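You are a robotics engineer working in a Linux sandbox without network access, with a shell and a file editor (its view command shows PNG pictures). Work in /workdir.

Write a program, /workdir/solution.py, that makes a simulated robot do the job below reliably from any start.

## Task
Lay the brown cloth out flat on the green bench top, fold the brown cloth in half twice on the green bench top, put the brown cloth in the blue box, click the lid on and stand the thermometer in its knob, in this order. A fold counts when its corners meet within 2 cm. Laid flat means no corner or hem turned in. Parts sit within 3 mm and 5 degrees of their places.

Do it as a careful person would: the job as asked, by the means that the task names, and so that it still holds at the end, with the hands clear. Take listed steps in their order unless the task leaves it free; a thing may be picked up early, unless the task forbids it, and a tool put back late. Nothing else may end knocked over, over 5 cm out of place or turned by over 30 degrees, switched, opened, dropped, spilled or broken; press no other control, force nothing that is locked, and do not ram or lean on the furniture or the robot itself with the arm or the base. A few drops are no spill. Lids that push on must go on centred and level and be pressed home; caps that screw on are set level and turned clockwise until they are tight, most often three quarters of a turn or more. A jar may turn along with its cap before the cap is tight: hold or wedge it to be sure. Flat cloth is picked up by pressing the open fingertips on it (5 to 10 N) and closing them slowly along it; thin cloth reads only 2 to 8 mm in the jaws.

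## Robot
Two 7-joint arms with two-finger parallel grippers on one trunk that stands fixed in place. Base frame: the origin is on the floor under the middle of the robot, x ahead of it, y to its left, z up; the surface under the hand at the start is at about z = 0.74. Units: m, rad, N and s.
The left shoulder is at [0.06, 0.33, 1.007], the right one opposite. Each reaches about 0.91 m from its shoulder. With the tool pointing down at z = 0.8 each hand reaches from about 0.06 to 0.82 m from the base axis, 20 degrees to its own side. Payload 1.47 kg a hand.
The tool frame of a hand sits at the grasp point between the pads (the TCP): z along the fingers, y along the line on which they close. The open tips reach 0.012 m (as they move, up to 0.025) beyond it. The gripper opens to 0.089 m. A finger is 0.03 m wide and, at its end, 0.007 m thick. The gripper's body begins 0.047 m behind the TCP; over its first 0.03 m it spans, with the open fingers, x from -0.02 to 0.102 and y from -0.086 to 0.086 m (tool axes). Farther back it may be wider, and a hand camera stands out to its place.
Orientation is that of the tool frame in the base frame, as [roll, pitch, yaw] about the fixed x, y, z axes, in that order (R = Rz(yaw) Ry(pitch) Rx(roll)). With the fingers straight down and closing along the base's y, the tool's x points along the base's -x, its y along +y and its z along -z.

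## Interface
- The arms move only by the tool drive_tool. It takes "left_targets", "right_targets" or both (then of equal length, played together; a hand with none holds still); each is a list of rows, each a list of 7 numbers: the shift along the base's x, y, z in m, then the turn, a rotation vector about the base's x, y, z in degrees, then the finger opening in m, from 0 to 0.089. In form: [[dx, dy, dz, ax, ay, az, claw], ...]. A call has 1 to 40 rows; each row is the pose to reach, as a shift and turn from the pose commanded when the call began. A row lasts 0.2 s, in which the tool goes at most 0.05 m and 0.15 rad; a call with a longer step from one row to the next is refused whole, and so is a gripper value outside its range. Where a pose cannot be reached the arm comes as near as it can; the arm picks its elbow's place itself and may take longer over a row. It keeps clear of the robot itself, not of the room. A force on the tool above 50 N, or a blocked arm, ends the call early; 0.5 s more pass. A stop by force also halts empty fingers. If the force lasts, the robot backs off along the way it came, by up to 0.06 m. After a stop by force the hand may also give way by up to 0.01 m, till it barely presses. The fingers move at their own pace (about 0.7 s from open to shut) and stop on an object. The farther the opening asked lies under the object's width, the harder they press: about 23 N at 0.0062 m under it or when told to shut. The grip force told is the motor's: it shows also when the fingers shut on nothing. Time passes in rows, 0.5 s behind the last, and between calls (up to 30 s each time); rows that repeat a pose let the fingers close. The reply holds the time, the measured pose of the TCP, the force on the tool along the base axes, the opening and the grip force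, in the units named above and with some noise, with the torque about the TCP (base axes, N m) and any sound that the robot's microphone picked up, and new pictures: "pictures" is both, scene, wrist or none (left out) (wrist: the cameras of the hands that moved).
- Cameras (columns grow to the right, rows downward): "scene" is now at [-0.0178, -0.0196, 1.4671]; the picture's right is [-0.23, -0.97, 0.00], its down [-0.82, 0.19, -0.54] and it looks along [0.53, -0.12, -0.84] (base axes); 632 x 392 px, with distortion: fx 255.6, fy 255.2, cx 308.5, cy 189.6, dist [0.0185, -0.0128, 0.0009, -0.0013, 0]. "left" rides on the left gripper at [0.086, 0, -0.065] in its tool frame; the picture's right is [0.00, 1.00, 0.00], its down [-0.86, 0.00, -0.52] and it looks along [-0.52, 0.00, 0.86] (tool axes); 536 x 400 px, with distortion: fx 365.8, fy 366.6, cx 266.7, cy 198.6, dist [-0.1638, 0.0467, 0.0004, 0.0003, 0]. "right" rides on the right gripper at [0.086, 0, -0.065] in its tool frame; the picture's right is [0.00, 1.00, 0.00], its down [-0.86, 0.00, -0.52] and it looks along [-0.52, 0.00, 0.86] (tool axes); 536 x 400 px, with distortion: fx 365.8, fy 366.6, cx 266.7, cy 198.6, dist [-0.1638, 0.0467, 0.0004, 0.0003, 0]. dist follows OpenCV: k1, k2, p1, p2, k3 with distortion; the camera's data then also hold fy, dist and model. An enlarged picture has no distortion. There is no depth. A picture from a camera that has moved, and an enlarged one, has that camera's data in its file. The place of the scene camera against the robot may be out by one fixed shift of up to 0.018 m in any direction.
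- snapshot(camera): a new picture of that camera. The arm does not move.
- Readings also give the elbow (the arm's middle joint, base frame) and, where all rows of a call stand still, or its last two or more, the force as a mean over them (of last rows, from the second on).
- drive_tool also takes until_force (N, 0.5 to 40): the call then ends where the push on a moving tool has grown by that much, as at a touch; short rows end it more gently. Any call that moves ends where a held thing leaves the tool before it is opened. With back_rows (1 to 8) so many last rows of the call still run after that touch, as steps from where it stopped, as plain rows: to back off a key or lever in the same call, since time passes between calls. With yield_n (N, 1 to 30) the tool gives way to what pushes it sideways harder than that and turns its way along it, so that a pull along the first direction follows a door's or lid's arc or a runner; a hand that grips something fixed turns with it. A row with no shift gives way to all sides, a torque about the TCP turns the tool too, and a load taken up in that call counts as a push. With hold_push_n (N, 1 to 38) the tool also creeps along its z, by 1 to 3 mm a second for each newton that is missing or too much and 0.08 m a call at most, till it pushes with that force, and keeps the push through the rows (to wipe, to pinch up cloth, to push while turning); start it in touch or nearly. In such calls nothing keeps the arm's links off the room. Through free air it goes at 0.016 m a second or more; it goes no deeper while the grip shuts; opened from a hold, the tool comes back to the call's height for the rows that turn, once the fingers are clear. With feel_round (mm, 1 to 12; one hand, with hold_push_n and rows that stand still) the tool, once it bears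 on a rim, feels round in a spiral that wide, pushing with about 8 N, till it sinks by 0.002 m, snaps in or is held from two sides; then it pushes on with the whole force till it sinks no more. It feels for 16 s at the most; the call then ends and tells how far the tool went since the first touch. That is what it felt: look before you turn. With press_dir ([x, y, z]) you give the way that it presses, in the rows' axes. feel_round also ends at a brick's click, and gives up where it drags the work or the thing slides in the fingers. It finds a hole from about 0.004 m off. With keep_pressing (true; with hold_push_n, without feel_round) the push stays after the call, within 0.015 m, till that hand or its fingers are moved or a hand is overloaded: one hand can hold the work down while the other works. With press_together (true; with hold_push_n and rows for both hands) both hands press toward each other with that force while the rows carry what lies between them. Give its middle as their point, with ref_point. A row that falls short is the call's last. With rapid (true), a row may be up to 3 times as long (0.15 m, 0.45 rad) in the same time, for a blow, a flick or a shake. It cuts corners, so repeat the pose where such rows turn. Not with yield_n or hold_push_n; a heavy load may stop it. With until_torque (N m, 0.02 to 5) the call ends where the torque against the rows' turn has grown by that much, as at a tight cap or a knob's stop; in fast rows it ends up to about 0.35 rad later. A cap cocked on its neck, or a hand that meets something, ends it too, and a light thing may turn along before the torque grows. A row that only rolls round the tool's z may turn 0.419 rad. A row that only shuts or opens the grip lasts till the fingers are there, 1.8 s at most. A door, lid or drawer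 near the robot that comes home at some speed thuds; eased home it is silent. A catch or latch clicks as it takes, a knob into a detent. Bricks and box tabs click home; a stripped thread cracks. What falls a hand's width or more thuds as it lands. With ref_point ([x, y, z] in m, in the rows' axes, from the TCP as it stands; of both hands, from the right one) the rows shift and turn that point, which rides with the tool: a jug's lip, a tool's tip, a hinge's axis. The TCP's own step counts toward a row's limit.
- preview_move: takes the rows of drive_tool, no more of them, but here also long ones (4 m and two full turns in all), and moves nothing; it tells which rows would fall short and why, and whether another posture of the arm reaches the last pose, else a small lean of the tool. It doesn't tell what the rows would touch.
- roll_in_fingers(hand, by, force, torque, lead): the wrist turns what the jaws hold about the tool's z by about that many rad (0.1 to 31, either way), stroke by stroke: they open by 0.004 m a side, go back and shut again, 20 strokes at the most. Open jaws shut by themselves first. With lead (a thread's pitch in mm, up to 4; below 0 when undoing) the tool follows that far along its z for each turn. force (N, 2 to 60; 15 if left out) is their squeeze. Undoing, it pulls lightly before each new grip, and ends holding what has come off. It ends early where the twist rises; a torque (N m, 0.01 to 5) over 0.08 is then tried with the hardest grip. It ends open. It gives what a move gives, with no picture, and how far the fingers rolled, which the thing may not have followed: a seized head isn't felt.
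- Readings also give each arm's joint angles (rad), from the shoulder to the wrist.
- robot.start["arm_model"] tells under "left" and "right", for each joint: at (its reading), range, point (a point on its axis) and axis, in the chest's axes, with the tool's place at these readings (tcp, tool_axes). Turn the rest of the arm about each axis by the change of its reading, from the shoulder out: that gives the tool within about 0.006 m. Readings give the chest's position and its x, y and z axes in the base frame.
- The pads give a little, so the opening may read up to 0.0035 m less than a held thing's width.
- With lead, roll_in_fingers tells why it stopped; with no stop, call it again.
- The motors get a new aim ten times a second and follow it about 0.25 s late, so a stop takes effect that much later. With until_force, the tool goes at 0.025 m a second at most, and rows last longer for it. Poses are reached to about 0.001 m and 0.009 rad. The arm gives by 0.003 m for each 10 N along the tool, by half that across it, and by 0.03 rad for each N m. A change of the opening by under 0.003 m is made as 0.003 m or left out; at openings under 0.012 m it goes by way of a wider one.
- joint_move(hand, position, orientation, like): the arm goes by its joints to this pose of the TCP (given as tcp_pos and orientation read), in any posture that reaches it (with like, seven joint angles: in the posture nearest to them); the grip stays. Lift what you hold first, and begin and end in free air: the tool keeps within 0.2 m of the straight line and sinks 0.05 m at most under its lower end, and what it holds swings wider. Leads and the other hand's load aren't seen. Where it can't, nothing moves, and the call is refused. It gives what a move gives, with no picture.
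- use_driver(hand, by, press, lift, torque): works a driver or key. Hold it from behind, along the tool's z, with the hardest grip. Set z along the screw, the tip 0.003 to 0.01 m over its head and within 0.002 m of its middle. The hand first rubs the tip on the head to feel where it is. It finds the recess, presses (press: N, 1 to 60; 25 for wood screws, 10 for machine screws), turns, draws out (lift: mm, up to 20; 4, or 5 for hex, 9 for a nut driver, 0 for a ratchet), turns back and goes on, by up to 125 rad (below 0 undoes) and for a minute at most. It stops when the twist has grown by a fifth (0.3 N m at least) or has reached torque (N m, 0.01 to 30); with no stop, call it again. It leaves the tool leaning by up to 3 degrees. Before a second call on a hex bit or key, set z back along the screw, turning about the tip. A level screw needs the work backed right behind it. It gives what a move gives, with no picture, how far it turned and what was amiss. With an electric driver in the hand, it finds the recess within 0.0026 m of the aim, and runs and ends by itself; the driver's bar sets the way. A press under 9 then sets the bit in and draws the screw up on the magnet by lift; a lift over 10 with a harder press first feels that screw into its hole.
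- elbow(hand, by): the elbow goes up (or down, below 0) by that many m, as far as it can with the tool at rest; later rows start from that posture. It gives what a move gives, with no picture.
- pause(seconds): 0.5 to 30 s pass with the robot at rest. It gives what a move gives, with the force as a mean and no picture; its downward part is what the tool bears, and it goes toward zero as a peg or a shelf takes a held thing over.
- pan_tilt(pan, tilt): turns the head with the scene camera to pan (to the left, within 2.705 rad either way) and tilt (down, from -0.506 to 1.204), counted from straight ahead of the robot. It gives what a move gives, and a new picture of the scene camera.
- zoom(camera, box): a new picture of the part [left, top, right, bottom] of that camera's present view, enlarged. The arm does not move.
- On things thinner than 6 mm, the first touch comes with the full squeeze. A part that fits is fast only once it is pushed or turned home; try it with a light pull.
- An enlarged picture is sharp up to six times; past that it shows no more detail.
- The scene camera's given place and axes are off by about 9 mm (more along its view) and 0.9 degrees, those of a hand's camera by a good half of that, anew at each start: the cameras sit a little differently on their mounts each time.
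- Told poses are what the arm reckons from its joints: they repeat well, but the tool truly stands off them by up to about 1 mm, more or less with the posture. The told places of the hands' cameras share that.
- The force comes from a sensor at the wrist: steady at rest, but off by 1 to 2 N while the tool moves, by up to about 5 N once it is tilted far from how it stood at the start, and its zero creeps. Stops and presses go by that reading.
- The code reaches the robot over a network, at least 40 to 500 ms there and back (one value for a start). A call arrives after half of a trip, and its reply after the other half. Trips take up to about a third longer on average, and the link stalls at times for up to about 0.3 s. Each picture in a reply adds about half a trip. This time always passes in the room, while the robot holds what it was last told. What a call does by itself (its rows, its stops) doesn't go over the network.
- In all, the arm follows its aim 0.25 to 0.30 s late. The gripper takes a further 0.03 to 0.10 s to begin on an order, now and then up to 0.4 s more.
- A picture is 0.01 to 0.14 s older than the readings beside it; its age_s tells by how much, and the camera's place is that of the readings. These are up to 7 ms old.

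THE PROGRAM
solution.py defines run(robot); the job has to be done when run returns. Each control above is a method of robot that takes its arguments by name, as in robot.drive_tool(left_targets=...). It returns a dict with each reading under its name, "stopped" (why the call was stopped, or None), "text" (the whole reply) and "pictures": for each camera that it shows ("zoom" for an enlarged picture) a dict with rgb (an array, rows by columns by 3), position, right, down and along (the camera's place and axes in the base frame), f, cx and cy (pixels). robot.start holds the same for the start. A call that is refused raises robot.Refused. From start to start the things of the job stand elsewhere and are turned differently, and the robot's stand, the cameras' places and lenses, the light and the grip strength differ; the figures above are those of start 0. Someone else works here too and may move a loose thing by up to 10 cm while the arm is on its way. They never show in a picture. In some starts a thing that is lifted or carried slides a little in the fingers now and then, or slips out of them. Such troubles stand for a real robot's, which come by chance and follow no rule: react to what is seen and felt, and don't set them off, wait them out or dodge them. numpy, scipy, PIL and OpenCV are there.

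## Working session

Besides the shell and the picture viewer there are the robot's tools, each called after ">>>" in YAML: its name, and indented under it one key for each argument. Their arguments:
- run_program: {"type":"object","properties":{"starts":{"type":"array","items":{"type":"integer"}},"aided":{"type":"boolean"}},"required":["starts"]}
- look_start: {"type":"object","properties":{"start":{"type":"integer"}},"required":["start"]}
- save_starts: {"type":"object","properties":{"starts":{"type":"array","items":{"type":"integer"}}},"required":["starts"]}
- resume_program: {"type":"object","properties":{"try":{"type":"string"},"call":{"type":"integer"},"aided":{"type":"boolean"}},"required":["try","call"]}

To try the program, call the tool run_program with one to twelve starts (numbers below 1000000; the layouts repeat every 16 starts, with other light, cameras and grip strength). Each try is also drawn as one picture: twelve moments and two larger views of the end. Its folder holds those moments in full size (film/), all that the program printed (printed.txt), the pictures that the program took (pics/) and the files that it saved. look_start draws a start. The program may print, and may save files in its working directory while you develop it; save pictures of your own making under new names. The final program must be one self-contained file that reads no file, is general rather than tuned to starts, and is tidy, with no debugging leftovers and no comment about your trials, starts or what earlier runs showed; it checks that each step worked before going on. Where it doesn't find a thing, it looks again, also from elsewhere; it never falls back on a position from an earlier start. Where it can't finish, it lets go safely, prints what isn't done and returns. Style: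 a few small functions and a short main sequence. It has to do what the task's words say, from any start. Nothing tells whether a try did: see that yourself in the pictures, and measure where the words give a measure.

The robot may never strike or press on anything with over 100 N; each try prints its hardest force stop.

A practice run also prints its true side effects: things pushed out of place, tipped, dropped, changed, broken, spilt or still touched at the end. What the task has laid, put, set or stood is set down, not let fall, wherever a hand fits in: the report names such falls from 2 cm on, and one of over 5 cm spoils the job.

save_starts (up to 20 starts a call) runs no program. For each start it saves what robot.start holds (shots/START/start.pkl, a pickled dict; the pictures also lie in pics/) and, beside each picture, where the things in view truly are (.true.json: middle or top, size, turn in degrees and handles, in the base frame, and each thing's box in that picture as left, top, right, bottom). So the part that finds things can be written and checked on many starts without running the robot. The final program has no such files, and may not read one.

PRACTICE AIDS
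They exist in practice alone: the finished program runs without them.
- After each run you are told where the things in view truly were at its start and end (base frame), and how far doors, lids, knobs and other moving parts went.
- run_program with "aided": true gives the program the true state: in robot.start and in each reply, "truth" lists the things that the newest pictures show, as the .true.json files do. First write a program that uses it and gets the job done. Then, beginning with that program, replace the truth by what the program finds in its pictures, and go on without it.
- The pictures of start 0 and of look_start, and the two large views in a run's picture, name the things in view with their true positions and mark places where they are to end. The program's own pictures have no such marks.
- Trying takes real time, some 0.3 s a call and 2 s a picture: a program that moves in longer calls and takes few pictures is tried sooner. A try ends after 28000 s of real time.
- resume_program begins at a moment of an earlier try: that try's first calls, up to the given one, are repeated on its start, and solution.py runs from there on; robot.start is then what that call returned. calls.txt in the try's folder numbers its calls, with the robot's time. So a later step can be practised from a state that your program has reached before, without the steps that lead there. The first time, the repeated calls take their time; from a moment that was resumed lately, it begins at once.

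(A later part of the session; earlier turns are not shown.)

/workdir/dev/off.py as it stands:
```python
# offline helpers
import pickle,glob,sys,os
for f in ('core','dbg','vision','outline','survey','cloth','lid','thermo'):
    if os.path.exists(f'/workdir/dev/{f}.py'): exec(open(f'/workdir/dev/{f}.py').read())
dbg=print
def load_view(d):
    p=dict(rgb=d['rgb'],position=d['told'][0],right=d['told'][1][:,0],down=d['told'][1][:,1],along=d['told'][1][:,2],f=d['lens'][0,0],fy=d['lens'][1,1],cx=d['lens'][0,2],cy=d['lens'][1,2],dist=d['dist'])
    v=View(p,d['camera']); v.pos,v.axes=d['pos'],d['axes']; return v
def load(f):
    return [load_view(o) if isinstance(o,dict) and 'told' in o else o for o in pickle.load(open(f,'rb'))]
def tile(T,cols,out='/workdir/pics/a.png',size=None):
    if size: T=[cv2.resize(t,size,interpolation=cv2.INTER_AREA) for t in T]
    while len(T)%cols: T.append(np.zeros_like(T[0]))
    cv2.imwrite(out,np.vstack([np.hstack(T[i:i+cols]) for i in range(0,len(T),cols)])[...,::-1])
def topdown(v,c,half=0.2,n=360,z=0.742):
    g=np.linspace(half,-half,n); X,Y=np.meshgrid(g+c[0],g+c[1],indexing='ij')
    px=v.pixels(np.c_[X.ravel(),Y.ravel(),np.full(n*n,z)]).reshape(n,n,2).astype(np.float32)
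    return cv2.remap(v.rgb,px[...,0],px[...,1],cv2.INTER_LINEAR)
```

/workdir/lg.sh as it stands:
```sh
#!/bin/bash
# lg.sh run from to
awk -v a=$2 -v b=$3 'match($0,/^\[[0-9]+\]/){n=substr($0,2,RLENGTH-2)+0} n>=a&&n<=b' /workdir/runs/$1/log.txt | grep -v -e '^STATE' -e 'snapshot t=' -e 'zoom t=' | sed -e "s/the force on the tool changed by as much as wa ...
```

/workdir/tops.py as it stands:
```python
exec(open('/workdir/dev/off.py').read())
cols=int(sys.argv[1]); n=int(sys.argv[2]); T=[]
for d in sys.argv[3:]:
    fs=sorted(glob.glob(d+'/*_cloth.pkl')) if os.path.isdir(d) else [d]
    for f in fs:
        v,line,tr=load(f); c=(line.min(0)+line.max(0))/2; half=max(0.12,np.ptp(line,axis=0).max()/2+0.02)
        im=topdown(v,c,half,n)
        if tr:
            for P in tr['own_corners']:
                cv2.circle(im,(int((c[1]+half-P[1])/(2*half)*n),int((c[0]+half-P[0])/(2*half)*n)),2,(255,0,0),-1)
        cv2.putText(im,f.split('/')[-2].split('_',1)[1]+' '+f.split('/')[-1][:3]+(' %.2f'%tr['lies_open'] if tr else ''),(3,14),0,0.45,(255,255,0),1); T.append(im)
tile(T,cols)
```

>>> run_program:
  starts: [4,7,8,12]
  aided: true

```text
start 4: the program ran to its end; ended at 145 s after 47 calls; force stops 4, the hardest at 55 N; side effects: none; picture: runs/008_start4/film.png
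truly, at the start (base frame, m): brown cloth middle [0.487, -0.034, 0.757], its own corners [[0.529, 0.016, 0.741], [0.589, -0.031, 0.741], [0.406, -0.157, 0.742], [0.424, 0.081, 0.742]], 33% lying open; green bench top top [0.6, 0.0, 0.74], turned -90.0 degrees; blue box top [0.47, -0.325, 0.798], turned -90.0 degrees; thermometer middle [0.302, 0.284, 0.768], turned 79.0 degrees; white lid middle [0.588, 0.375, 0.76], turned 116.0 degrees; thermometer stand middle [0.324, 0.321, 0.758], turned -111.0 degrees; blue box middle [0.47, -0.325, 0.791], turned -90.0 degrees
truly, at the end (base frame, m): brown cloth middle [0.619, -0.207, 0.755], its own corners [[0.691, -0.203, 0.745], [0.494, -0.194, 0.759], [0.74, -0.225, 0.741], [0.518, -0.114, 0.741]], 34% lying open; green bench top top [0.6, 0.0, 0.74], turned -90.0 degrees; blue box top [0.462, -0.336, 0.798], turned -87.0 degrees; thermometer middle [0.302, 0.284, 0.768], turned 79.0 degrees; white lid middle [0.588, 0.375, 0.76], turned 116.0 degrees; blue box middle [0.462, -0.336, 0.791], turned -87.0 degrees; thermometer stand middle [0.324, 0.321, 0.758], turned -111.0 degrees
real 240.74964118003845

start 7: the program ran to its end; ended at 180 s after 60 calls; force stops 1, the hardest at 72 N; side effects: none; picture: runs/008_start7/film.png
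truly, at the start (base frame, m): brown cloth middle [0.442, 0.07, 0.758], its own corners [[0.457, 0.14, 0.741], [0.532, 0.1, 0.741], [0.34, -0.013, 0.741], [0.354, 0.171, 0.742]], 31% lying open; green bench top top [0.6, 0.05, 0.74], turned -90.0 degrees; blue box top [0.47, -0.275, 0.798], turned -90.0 degrees; thermometer middle [0.291, 0.289, 0.76], turned -15.0 degrees; white lid middle [0.652, 0.374, 0.76], turned 45.0 degrees; blue box middle [0.47, -0.275, 0.791], turned -90.0 degrees; thermometer stand middle [0.341, 0.375, 0.758], turned -81.0 degrees
truly, at the end (base frame, m): brown cloth middle [0.416, 0.013, 0.747], its own corners [[0.587, 0.116, 0.742], [0.492, -0.059, 0.745], [0.435, -0.109, 0.75], [0.326, 0.144, 0.741]], 51% lying open; green bench top top [0.6, 0.05, 0.74], turned -90.0 degrees; blue box top [0.458, -0.291, 0.798], turned -85.0 degrees; thermometer middle [0.291, 0.289, 0.76], turned -15.0 degrees; white lid middle [0.651, 0.395, 0.76], turned 88.0 degrees; thermometer stand middle [0.341, 0.375, 0.758], turned -81.0 degrees; blue box middle [0.458, -0.291, 0.791], turned -85.0 degrees
real 337.697389125824

start 8: the program ran to its end; ended at 186 s after 62 calls; force stops 1, the hardest at 67 N; side effects: none; picture: runs/008_start8/film.png
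truly, at the start (base frame, m): brown cloth middle [0.397, 0.034, 0.757], its own corners [[0.457, 0.062, 0.741], [0.497, -0.005, 0.743], [0.279, 0.01, 0.741], [0.369, 0.16, 0.742]], 31% lying open; green bench top top [0.55, 0.05, 0.74], turned -90.0 degrees; blue box top [0.42, -0.275, 0.798], turned -90.0 degrees; thermometer middle [0.298, 0.465, 0.76], turned 0.0 degrees; white lid middle [0.584, 0.379, 0.76], turned -17.0 degrees; blue box middle [0.42, -0.275, 0.791], turned -90.0 degrees; thermometer stand middle [0.28, 0.375, 0.758], turned -90.0 degrees
truly, at the end (base frame, m): brown cloth middle [0.627, 0.278, 0.764], its own corners [[0.633, 0.2, 0.741], [0.626, 0.279, 0.741], [0.711, 0.254, 0.748], [0.455, 0.284, 0.763]], 24% lying open; green bench top top [0.55, 0.05, 0.74], turned -90.0 degrees; blue box top [0.409, -0.278, 0.798], turned -86.0 degrees; thermometer middle [0.298, 0.465, 0.76], turned 0.0 degrees; white lid middle [0.589, 0.399, 0.76], turned -12.0 degrees; thermometer stand middle [0.28, 0.375, 0.758], turned -90.0 degrees; blue box middle [0.409, -0.278, 0.791], turned -86.0 degrees
real 402.5579299926758

start 12: the program crashed; ended at 78 s after 34 calls; force stops 1, the hardest at 65 N; side effects: none; picture: runs/008_start12/film.png
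truly, at the start (base frame, m): brown cloth middle [0.55, 0.034, 0.756], its own corners [[0.599, 0.068, 0.741], [0.645, 0.004, 0.741], [0.436, -0.078, 0.743], [0.498, 0.145, 0.742]], 32% lying open; green bench top top [0.7, 0.05, 0.74], turned -90.0 degrees; blue box top [0.57, -0.275, 0.798], turned -90.0 degrees; thermometer middle [0.478, 0.463, 0.76], turned 168.0 degrees; white lid middle [0.755, 0.235, 0.76], turned -170.0 degrees; thermometer stand middle [0.43, 0.375, 0.758], turned -90.0 degrees; blue box middle [0.57, -0.275, 0.791], turned -90.0 degrees
truly, at the end (base frame, m): brown cloth middle [0.697, -0.153, 0.767], its own corners [[0.636, -0.088, 0.745], [0.736, -0.24, 0.743], [0.533, -0.122, 0.779], [0.684, -0.177, 0.741]], 20% lying open; green bench top top [0.7, 0.05, 0.74], turned -90.0 degrees; blue box top [0.565, -0.272, 0.798], turned -89.0 degrees; thermometer middle [0.478, 0.463, 0.76], turned 168.0 degrees; white lid middle [0.759, 0.394, 0.76], turned -179.0 degrees; thermometer stand middle [0.43, 0.375, 0.758], turned -90.0 degrees; blue box middle [0.565, -0.272, 0.791], turned -89.0 degrees
Traceback (most recent call last):
  File "solution.py", line 692, in run
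    poses,yaws=hem_grips(view,line,world)
               ~~~~~~~~~^^^^^^^^^^^^^^^^^
  File "solution.py", line 556, in hem_grips
    ends = choices[0][1]
           ~~~~~~~^^^
IndexError: list index out of range
```

```bash
cd /workdir; python3 tops.py 4 380 runs/008_*; for s in 4 7 8 12; do echo == $s; ./lg.sh 008_start$s 10 99 260| grep -e SHORT -e hem -e FAILED -e half -e "lid to" -e joint_move; done; grep -h -e park -e lid runs/008_start12/log.txt | cut -c1-250 | tail -n +3 | head -14
```

```text
== 4
[11] reset_posture<park joint_move t=26.0 | l [0.3505,0.4393,1.0998] y90 l[0,0] F[-0.6,-0.3,-0.2] w0.0888 q[0.6,-0.7,-0.6,2.1,-0.4,1.6,-1.5]
hem [((2.45),([0.4217,0.0792]),([ 0.4046,-0.1568])),((3.84),([0.3707,0.0258]),([ 0.4046,-0.1568])),((4.2),([ 0.4046,-0.1568]),([ 0.5731,-0.1114]))]
half 0.14415
hem [((2.05),([0.6884,0.1854]),([ 0.6884,-0.1387])),((2.28),([ 0.3841,-0.1506]),([ 0.6884,-0.1387])),((2.29),([0.6884,0.1854]),([0.3792,0.1713]))]
half 0.21810000000000002
FAILED a move was cut short: stopped in row 20 (right hand): the force on the tool passed its limit at 55 N (the readings are from after the stop); the commanded pose is now the measured one
hem [((4.16),([ 0.5078,-0.1976]),([ 0.6604,-0.2915])),((4.26),([ 0.5175,-0.1139]),([ 0.7451,-0.1995])),((4.72),([ 0.5078,-0.1976]),([ 0.6507,-0.2453]))]
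[40] go<hang_and_lay  t=110.6 | l [0.5103,-0.2092,0.9291] y283 l[0,0] F[-0.6,-0.1,-0.2] w0.0248 | r [0.6628,-0.2904,0.9492] y-215 l[0,0] F[-0.1,0.0,-0.2] w0.0 left hand SHORT: row 7 (row 7: the arm is stretched; short by 0.02 m and 0.0 rad) stops so far: 3,the
half 0.21810000000000002
FAILED a move was cut short: stopped in row 20 (right hand): the force on the tool passed its limit at 50 N (the readings are from after the stop); the commanded pose is now the measured one
== 7
[11] reset_posture<park joint_move t=28.3 | l [0.3504,0.4398,1.0999] y90 l[0,0] F[-0.5,0.0,0.0] w0.089 q[0.6,-0.7,-0.6,2.1,-0.4,1.6,-1.5]
lid to [0.6517 0.3944 0.    ] [([0.3414,0.3782]),([0.2939,0.2949])]
hem [((2.37),([0.3535,0.1704]),([ 0.3305,-0.0225])),((4.04),([0.5424,0.0729]),([ 0.3305,-0.0225])),((4.53),([0.5389,0.122 ]),([ 0.3305,-0.0225]))]
half 0.11705
hem [((2.38),([0.6675,0.1852]),([0.3474,0.174 ])),((2.75),([0.6675,0.1852]),([ 0.6682,-0.1291])),((3.0),([0.3474,0.174 ]),([ 0.3441,-0.1155]))]
half 0.218
FAILED a move was cut short: stopped in row 20 (right hand): the force on the tool passed its limit at 72 N (the readings are from after the stop); the commanded pose is now the measured one
[46] reset_posture<park joint_move t=131.3 | r [0.3504,-0.4396,1.1004] y-90 l[0,0] F[-0.1,0.0,0.0] w0.089 q[0.6,-0.7,-0.6,2.1,-0.4,1.6,-1.5] stops so far: 1,the hardest at 72 N
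hem [((4.07),([ 0.4949,-0.1082]),([ 0.6664,-0.2561])),((4.27),([ 0.6522,-0.0402]),([ 0.4949,-0.1082])),((4.5),([ 0.4934,-0.1472]),([ 0.6664,-0.2561]))]
half 0.13119999999999998
[59] reset_posture<park joint_move t=178.4 | r [0.3504,-0.4396,1.1001] y-90 l[0,0] F[-0.2,0.0,0.4] w0.0883 q[0.6,-0.7,-0.6,2.1,-0.4,1.6,-1.5] stops so far: 1,the hardest at 72 N
== 8
[11] reset_posture<park joint_move t=27.2 | l [0.3501,0.4397,1.1] y90 l[0,0] F[-0.3,-0.1,0.2] w0.0887 q[0.6,-0.7,-0.6,2.1,-0.4,1.6,-1.5]
lid to [ 0.5846  0.3998 90.    ] [([0.2795,0.3783]),([0.3129,0.4911])]
hem [((3.28),([0.3663,0.1598]),([ 0.3005,-0.0315])),((4.51),([0.4823,0.1007]),([0.2978,0.1255])),((4.55),([0.2978,0.1255]),([ 0.3005,-0.0315]))]
half 0.1251
hem [((2.24),([0.6049,0.1034]),([0.294 ,0.1154])),((2.35),([0.294 ,0.1154]),([0.6049,0.1034])),((2.75),([0.6049,0.1034]),([ 0.5661,-0.1633]))]
half 0.15845
[47] reset_posture<park joint_move t=127.9 | l [0.3505,0.4393,1.1001] y90 l[0,0] F[-0.3,-0.2,0.1] w0.0887 q[0.6,-0.7,-0.6,2.1,-0.4,1.6,-1.5]
hem [((2.97),([ 0.3696,-0.084 ]),([ 0.6414,-0.0117])),((2.98),([ 0.6414,-0.0117]),([ 0.3696,-0.084 ])),((3.33),([ 0.6414,-0.0117]),([ 0.3677,-0.1056]))]
[53] go<hang_and_lay  t=149.0 | l [0.377,-0.0831,0.9413] y246 l[0,0] F[-0.1,0.0,-0.1] w0.0015 | r [0.6351,-0.015,0.9453] y-49 l[0,0] F[0.3,0.3,0.0] w0.0 left hand SHORT: row 8 (row 8: the arm would meet the other arm; short by 0.004 m and 0.0 rad)
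half 0.21785
FAILED a move was cut short: stopped in row 20 (right hand): the force on the tool passed its limit at 67 N (the readings are from after the stop); the commanded pose is now the measured one
[60] reset_posture<park joint_move t=181.1 | l [0.35,0.4403,1.0998] y90 l[0,0] F[-0.4,-0.2,0.3] w0.0887 q[0.6,-0.7,-0.6,2.2,-0.4,1.6,-1.5] stops so far: 1,the hardest at 67 N
[61] reset_posture<park joint_move t=185.3 | r [0.3501,-0.4401,1.0993] y-90 l[0,0] F[0.1,-0.2,0.5] w0.0883 q[0.6,-0.7,-0.6,2.1,-0.4,1.6,-1.5] stops so far: 1,the hardest at 67 N
== 12
lid to [0.7566 0.3949 0.    ] [([0.4321,0.3786]),([0.5045,0.4907])]
[20] reset_posture<park<clear_lid joint_move t=41.9 | l [0.3495,0.4401,1.0998] y90 l[0,0] F[-0.1,0.2,0.2] w0.0889 q[0.6,-0.7,-0.6,2.2,-0.4,1.6,-1.5]
hem [((2.41),([0.4958,0.1447]),([ 0.4355,-0.0768])),((3.18),([0.4413,0.1128]),([ 0.4355,-0.0768])),((4.51),([ 0.4355,-0.0768]),([ 0.6448,-0.0142]))]
half 0.21775
FAILED a move was cut short: stopped in row 21 (right hand): the force on the tool passed its limit at 65 N (the readings are from after the stop); the commanded pose is now the measured one
hem []
[11] look<clear_lid snapshot t=21.1 taken
lid to [0.7566 0.3949 0.    ] [array([0.4321, 0.3786]), array([0.5045, 0.4907])]
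[12] go<take_lid<shift_lid  t=25.7 | l [0.7563, 0.2345, 0.8319] y172 l[3, -1] F[0.0, -0.5, 0.2] w0.0589
[13] go<take_lid<shift_lid  t=27.1 | l [0.7556, 0.2359, 0.7819] y172 l[4, -1] F[0.1, -0.3, 0.4] w0.0589
[14] go<take_lid<shift_lid  t=28.6 | l [0.7559, 0.2345, 0.7817] y172 l[3, 0] F[-0.3, -0.1, 0.0] w0.032
[15] go<shift_lid<clear_lid  t=31.1 | l [0.7558, 0.3953, 0.7901] y162 l[3, -1] F[-0.4, -0.1, 3.0] w0.032
[16] shift_lid<clear_lid  t=32.3 | l [0.7555, 0.3953, 0.7902] y162 l[3, -1] F[-0.7, 0.2, -1.0] w0.032 stopped in row 2 (left hand): FORCE
[17] go<shift_lid<clear_lid  t=34.2 | l [0.7556, 0.3953, 0.7901] y162 l[3, -1] F[-0.2, 0.0, 0.2] w0.0597
[18] go<shift_lid<clear_lid  t=35.4 | l [0.7554, 0.3953, 0.8504] y162 l[3, -1] F[0.1, -0.1, 0.1] w0.0597
[19] park<clear_lid  t=39.3 | l [0.35, 0.4398, 1.0995] y90 l[0, 0] F[-0.1, -0.2, 0.1] w0.0889 q[-0.2, -0.6, -0.1, 2.2, -0.1, 1.5, -1.9]
[20] reset_posture<park<clear_lid joint_move t=41.9 | l [0.3495, 0.4401, 1.0998] y90 l[0, 0] F[-0.1, 0.2, 0.2] w0.0889 q[0.6, -0.7, -0.6, 2.2, -0.4, 1.6, -1.5]
[21] look<locate<clear_lid snapshot t=41.9 taken
[22] zoom<locate<clear_lid zoom t=41.9 5.63 times
STATE {'world': {'bench': [[0.34646284580230713, 0.6469671726226807], [0.3472362756729126, -0.5484693050384521], [1.049951434135437, -0.5480146408081055], [1.0491780042648315, 0.6474218368530273]], 'box': [0.5687100721801512, -0.2759190994067683, -0.
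```

View /workdir/pics/a.png

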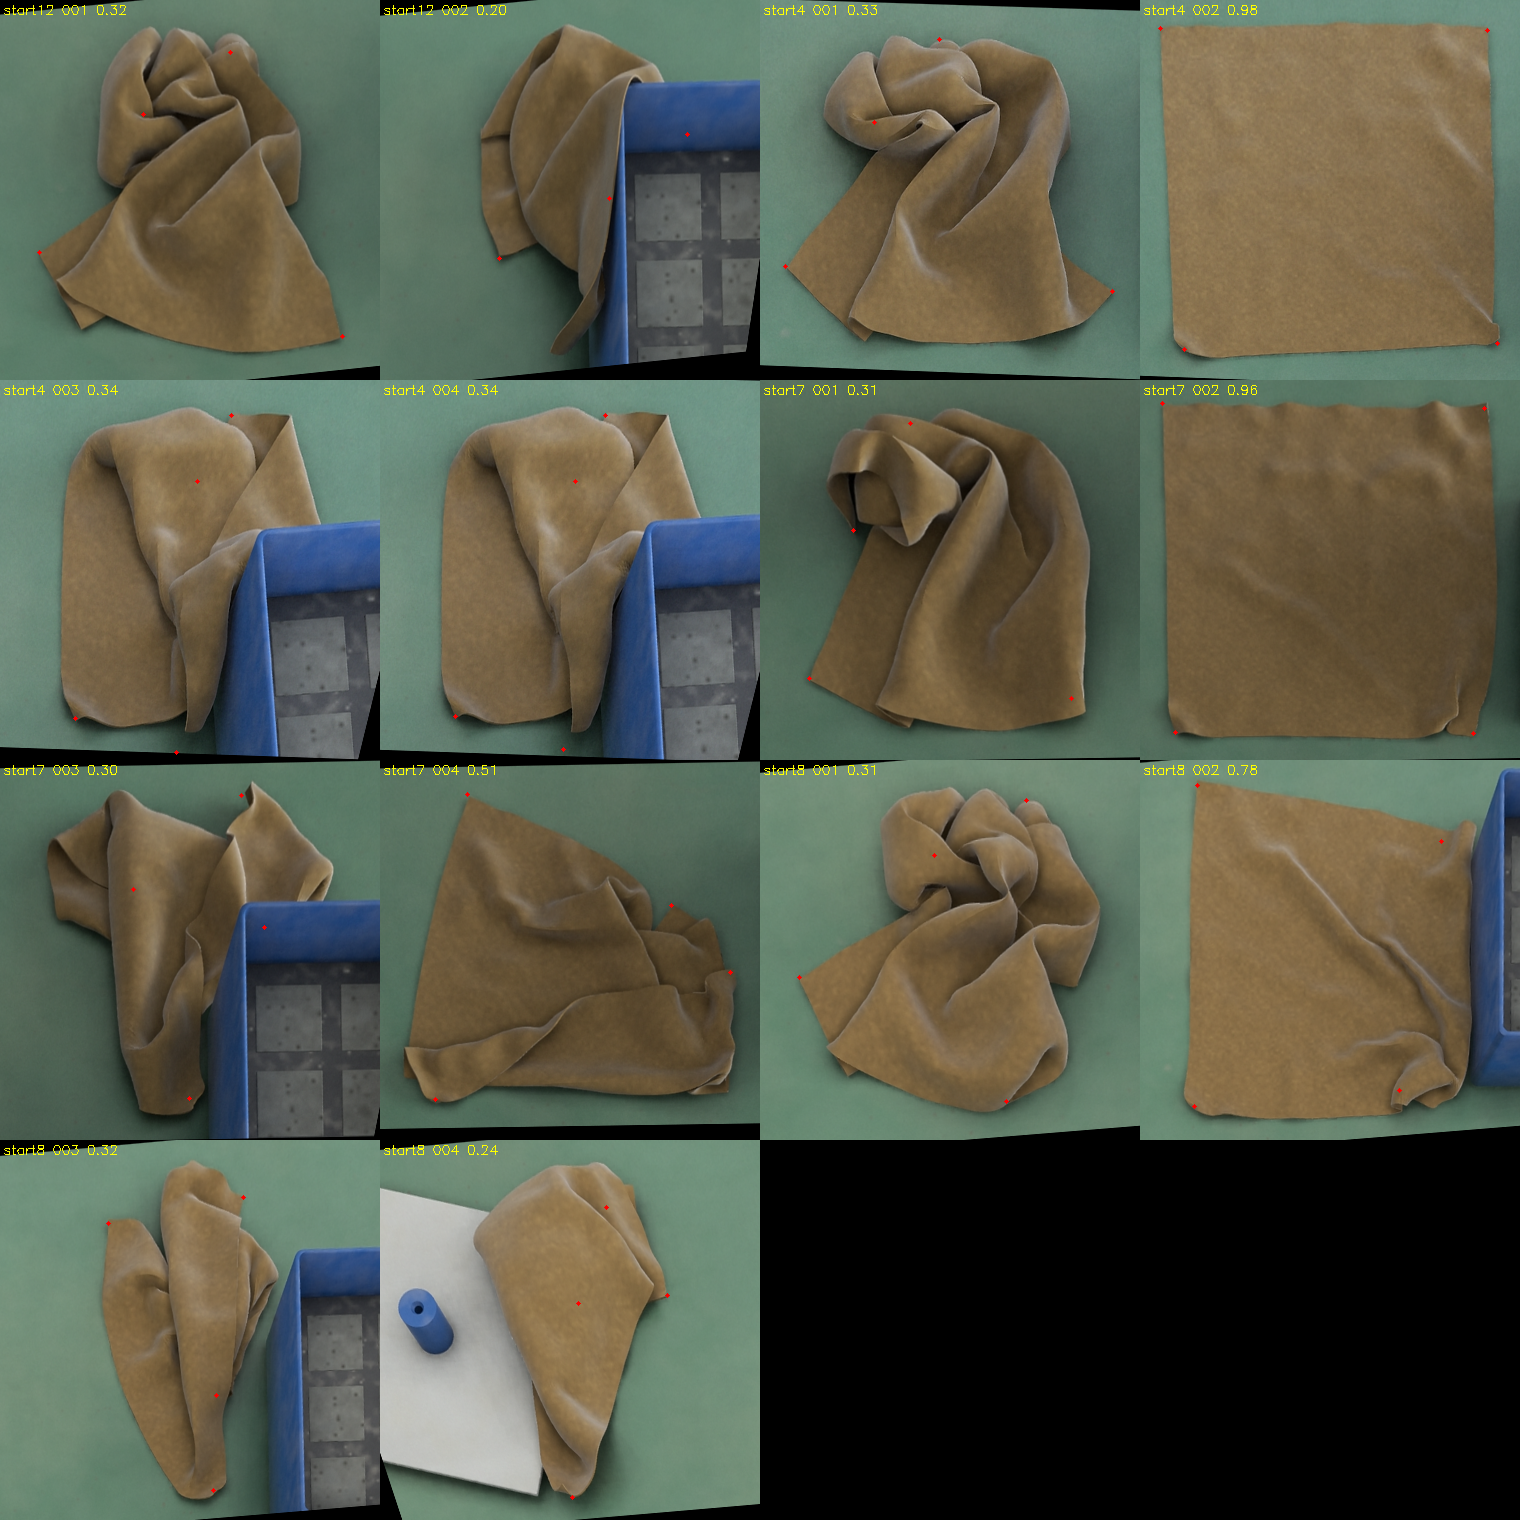

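```bash
cd /workdir && ls && cat mk.sh && cat dev/core.py dev/dbg.py
```

```text
dev
lg.sh
mk.sh
mont.py
pics
runs
shots
solution.py
start0
tops.py
#!/bin/bash
cd /workdir; cat dev/core.py dev/dbg.py dev/vision.py dev/outline.py dev/survey.py dev/cloth.py $(ls dev/lid.py dev/thermo.py 2>/dev/null) dev/$1.py > solution.py; python3 -c "import solution"; date
import itertools
import cv2
import numpy as np
from types import SimpleNamespace
from scipy.ndimage import gaussian_filter1d, maximum_filter1d
from scipy.optimize import least_squares
from scipy.spatial.transform import Rotation as Rot

BENCH = 0.74
SIDE = {"left": 1, "right": -1}          # the sign of y on each hand's own side
OPEN = 0.089
HOME_JOINTS = [0.5, -0.9, -0.7, 2.3, -0.5, 1.65, -1.6]
DOWN = Rot.from_euler("xyz", [np.pi, 0, np.pi])


class Failed(Exception):
    """A step could not be done."""


def unit(v):
    return np.asarray(v, float) / np.linalg.norm(v)


def heading(v):
    return np.degrees(np.arctan2(v[1], v[0]))


def direction(angle):
    return np.array([np.cos(np.radians(angle)), np.sin(np.radians(angle))])


def at(xy, z):
    return np.array([xy[0], xy[1], z], float)


# ------------------------------------------------------------------ motion

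class Pose:
    """A hand's place, yaw (0: camera toward the robot), lean of the fingers (degrees along x, y) and opening."""

    def __init__(self, pos, yaw, lean=(0, 0), grip=OPEN):
        self.pos, self.yaw, self.lean, self.grip = np.array(pos, float), yaw, np.array(lean, float), grip

    def but(self, **changes):
        return Pose(**{**vars(self), **changes})

    def moved(self, shift, **changes):
        return self.but(pos=self.pos + shift, **changes)

    def toward(self, other, part):
        return Pose(**{k: v + part * (vars(other)[k] - v) for k, v in vars(self).items()})

    @property
    def rot(self):
        swing = Rot.from_rotvec([self.lean[1], -self.lean[0], 0], degrees=True)
        return swing * Rot.from_euler("z", self.yaw, degrees=True) * DOWN


def wrist_yaw(hand, yaw):
    """The same yaw, within the range through which this wrist turns freely."""
    middle = 150 * SIDE[hand]
    return (yaw - middle + 180) % 360 - 180 + middle


def pose_of(hand, pos, rot, grip=OPEN):
    z = rot.apply([0, 0, 1])
    lean = z[:2] / max(np.linalg.norm(z[:2]), 1e-9) * np.degrees(np.arctan2(np.linalg.norm(z[:2]), -z[2]))
    twist = Pose(pos, 0, lean).rot.inv() * rot
    return Pose(pos, wrist_yaw(hand, -np.degrees(twist.as_rotvec()[2])), lean, grip)


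class Rig:
    """Moves the hands through absolute poses, takes pictures and keeps the newest readings."""

    def __init__(self, robot):
        self.robot, self.last = robot, robot.start
        self.grip = {hand: OPEN for hand in SIDE}
        self.mounts = {camera: np.zeros(6) for camera in ("left", "right", "scene")}

    def call(self, name, **args):
        self.last = {**self.last, **getattr(self.robot, name)(**args)}
        dbg_call(self, name, args)  #DBG
        return self.last

    def pose(self, hand):
        rot = Rot.from_euler("xyz", self.last[hand + "_orientation"])
        return pose_of(hand, self.last[hand + "_tcp_pos"], rot, self.grip[hand])

    def force(self, hand):
        return np.array(self.last[hand + "_contact_force"], float)

    def width(self, hand):
        return self.last[hand + "_grip_width"]

    def move(self, paths, step=0.04, turn=0.14, rest=0, **options):
        """Plays equally long lists of poses, one list for each hand; returns why it stopped, if it did."""
        paths = {h: [self.pose(h)] + (p if isinstance(p, list) else [p]) for h, p in paths.items()}
        origin = {h: p[0] for h, p in paths.items()}
        rows = []
        for k in range(1, len(next(iter(paths.values())))):
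            legs = {h: (p[k - 1], p[k]) for h, p in paths.items()}
            count = int(max(1 + max(np.linalg.norm(b.pos - a.pos) / step,
                                    np.radians(abs(b.yaw - a.yaw) + np.linalg.norm(b.lean - a.lean)) / turn)
                            for a, b in legs.values()))
            rows += [{h: a.toward(b, (i + 1) / count) for h, (a, b) in legs.items()} for i in range(count)]
        rows += rows[-1:] * rest
        for first in range(0, len(rows), 40):
            part = rows[first:first + 40]
            targets = {h + "_targets": [self.row(origin[h], r[h]) for r in part] for h in paths}
            origin = part[-1]
            self.grip.update({h: p.grip for h, p in origin.items()})
            if self.call("drive_tool", **targets, **options)["stopped"]:
                break
        return self.last["stopped"]

    @staticmethod
    def row(origin, pose):
        turn = (pose.rot * origin.rot.inv()).as_rotvec(degrees=True)
        return [float(v) for v in (*(pose.pos - origin.pos), *turn, np.clip(pose.grip, 0, OPEN))]

    def home(self, hand):
        return Pose([0.35, 0.44 * SIDE[hand], 1.1], 90 * SIDE[hand])

    def reset_posture(self, hand):
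        goal = self.home(hand)
        self.call("joint_move", hand=hand, position=goal.pos.tolist(),
                  orientation=goal.rot.as_euler("xyz").tolist(), like=HOME_JOINTS)

    def look(self, camera):
        return View(self.call("snapshot", camera=camera)["pictures"][camera], camera, self.mounts[camera])

    def zoom(self, view, points):
        """An enlarged picture of the part of a present view that shows these points."""
        pixels, size = view.pixels(points), view.rgb.shape[1::-1]
        low, high = np.clip(pixels.min(0), 0, np.subtract(size, 40)), np.clip(pixels.max(0), 40, size)
        picture = self.call("zoom", camera=view.camera, box=[int(v) for v in (*low, *high)])["pictures"]["zoom"]
        return View(picture, view.camera, self.mounts[view.camera])

    def go(self, paths, **options):
        """A move that has to arrive."""
        if self.move(paths, **options):
            raise Failed("a move was cut short: " + self.last["stopped"])

    def park(self, *hands):
        """Raises the hands and takes them out of the scene camera's view, in their home posture."""
        now = {h: self.pose(h) for h in hands or SIDE}
        self.move({h: [p.but(pos=at(p.pos, max(p.pos[2], 0.93))), self.home(h)] for h, p in now.items()}, step=0.048)
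        for hand in now:
            if np.abs(np.subtract(self.last[hand + "_joint angles"], HOME_JOINTS)).max() > 0.6:
                self.reset_posture(hand)


# ---- debug
import time as _time, pickle as _pickle
_T0=_time.time(); TRUTH={}; _N=[0]
np.set_printoptions(precision=4,suppress=True,linewidth=200)
def dbg(*a):
    with open('log.txt','a') as f: print(*a,file=f)
def dbg_truth(r):
    for t in r.get('truth',[]) or []:
        if 'centre' in t or t['name'] not in TRUTH: TRUTH[t['name']]=t
def dbg_call(s,name,args):
    r=s.last; dbg_truth(r)
    import sys
    f=sys._getframe(2); names=[]
    while f and len(names)<3 and f.f_code.co_name!='run':
        if f.f_code.co_name not in('move','call'): names.append(f.f_code.co_name)
        f=f.f_back
    o=f"[{s.robot._n}] {'<'.join(names)} {name if name!='drive_tool' else ''} t={r['time_s']:.1f}"
    for h in('left','right'):
        if h+'_targets' in args or args.get('hand')==h:
            p=s.pose(h)
            o+=f" | {h[0]} {r[h+'_tcp_pos']} y{p.yaw:.0f} l{np.round(p.lean).astype(int).tolist()} F{r[h+'_contact_force']} w{r[h+'_grip_width']}"+(f" q{np.round(r[h+'_joint angles'],1).tolist()}" if 'park' in names or 'reach' in (r['stopped'] or '') else '')
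    extra=[l.replace("the force on the tool changed by as much as was asked; the commanded pose now lies on the row's line, as far along as the tool got","FORCE").replace("out of reach, approached as far as the arm can","SHORT").replace("; it has an f, cx and cy of its own","")[:260] for l in r['text'].split('\n') if not l.startswith(('left_','right_','time_s','chest','head pan','left joints','right joints'))]
    dbg(o,*extra)
def dbg_save(name,obj):
    _N[0]+=1
    obj=[dict(rgb=o.rgb,told=o.told,lens=o.lens,dist=o.dist,pos=o.pos,axes=o.axes,camera=o.camera) if type(o).__name__=='View' else o for o in obj]
    _pickle.dump(obj,open(f'{_N[0]:03d}_{name}.pkl','wb'))
def dbg_cloth(tag=''):
    c=TRUTH.get('brown cloth')
    if c: dbg('   TRUE cloth',tag,c['own_corners'],c['lies_open'],c['top_z'])

def dbg_state(rig,world):
    dbg('STATE',repr({'world':{k:np.asarray(v).tolist() for k,v in vars(world).items()},'mounts':{k:v.tolist() for k,v in rig.mounts.items()}}))
def dbg_resume(robot,S):
    rig=Rig(robot); dbg_truth(robot.start); rig.mounts={k:np.array(v) for k,v in S['mounts'].items()}
    for h in SIDE:
        rig.grip[h]=0.0 if robot.start[h+'_gripper_force']>5 else min(OPEN,robot.start[h+'_grip_width'])
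    return rig,SimpleNamespace(**{k:np.array(v) for k,v in S['world'].items()})
```

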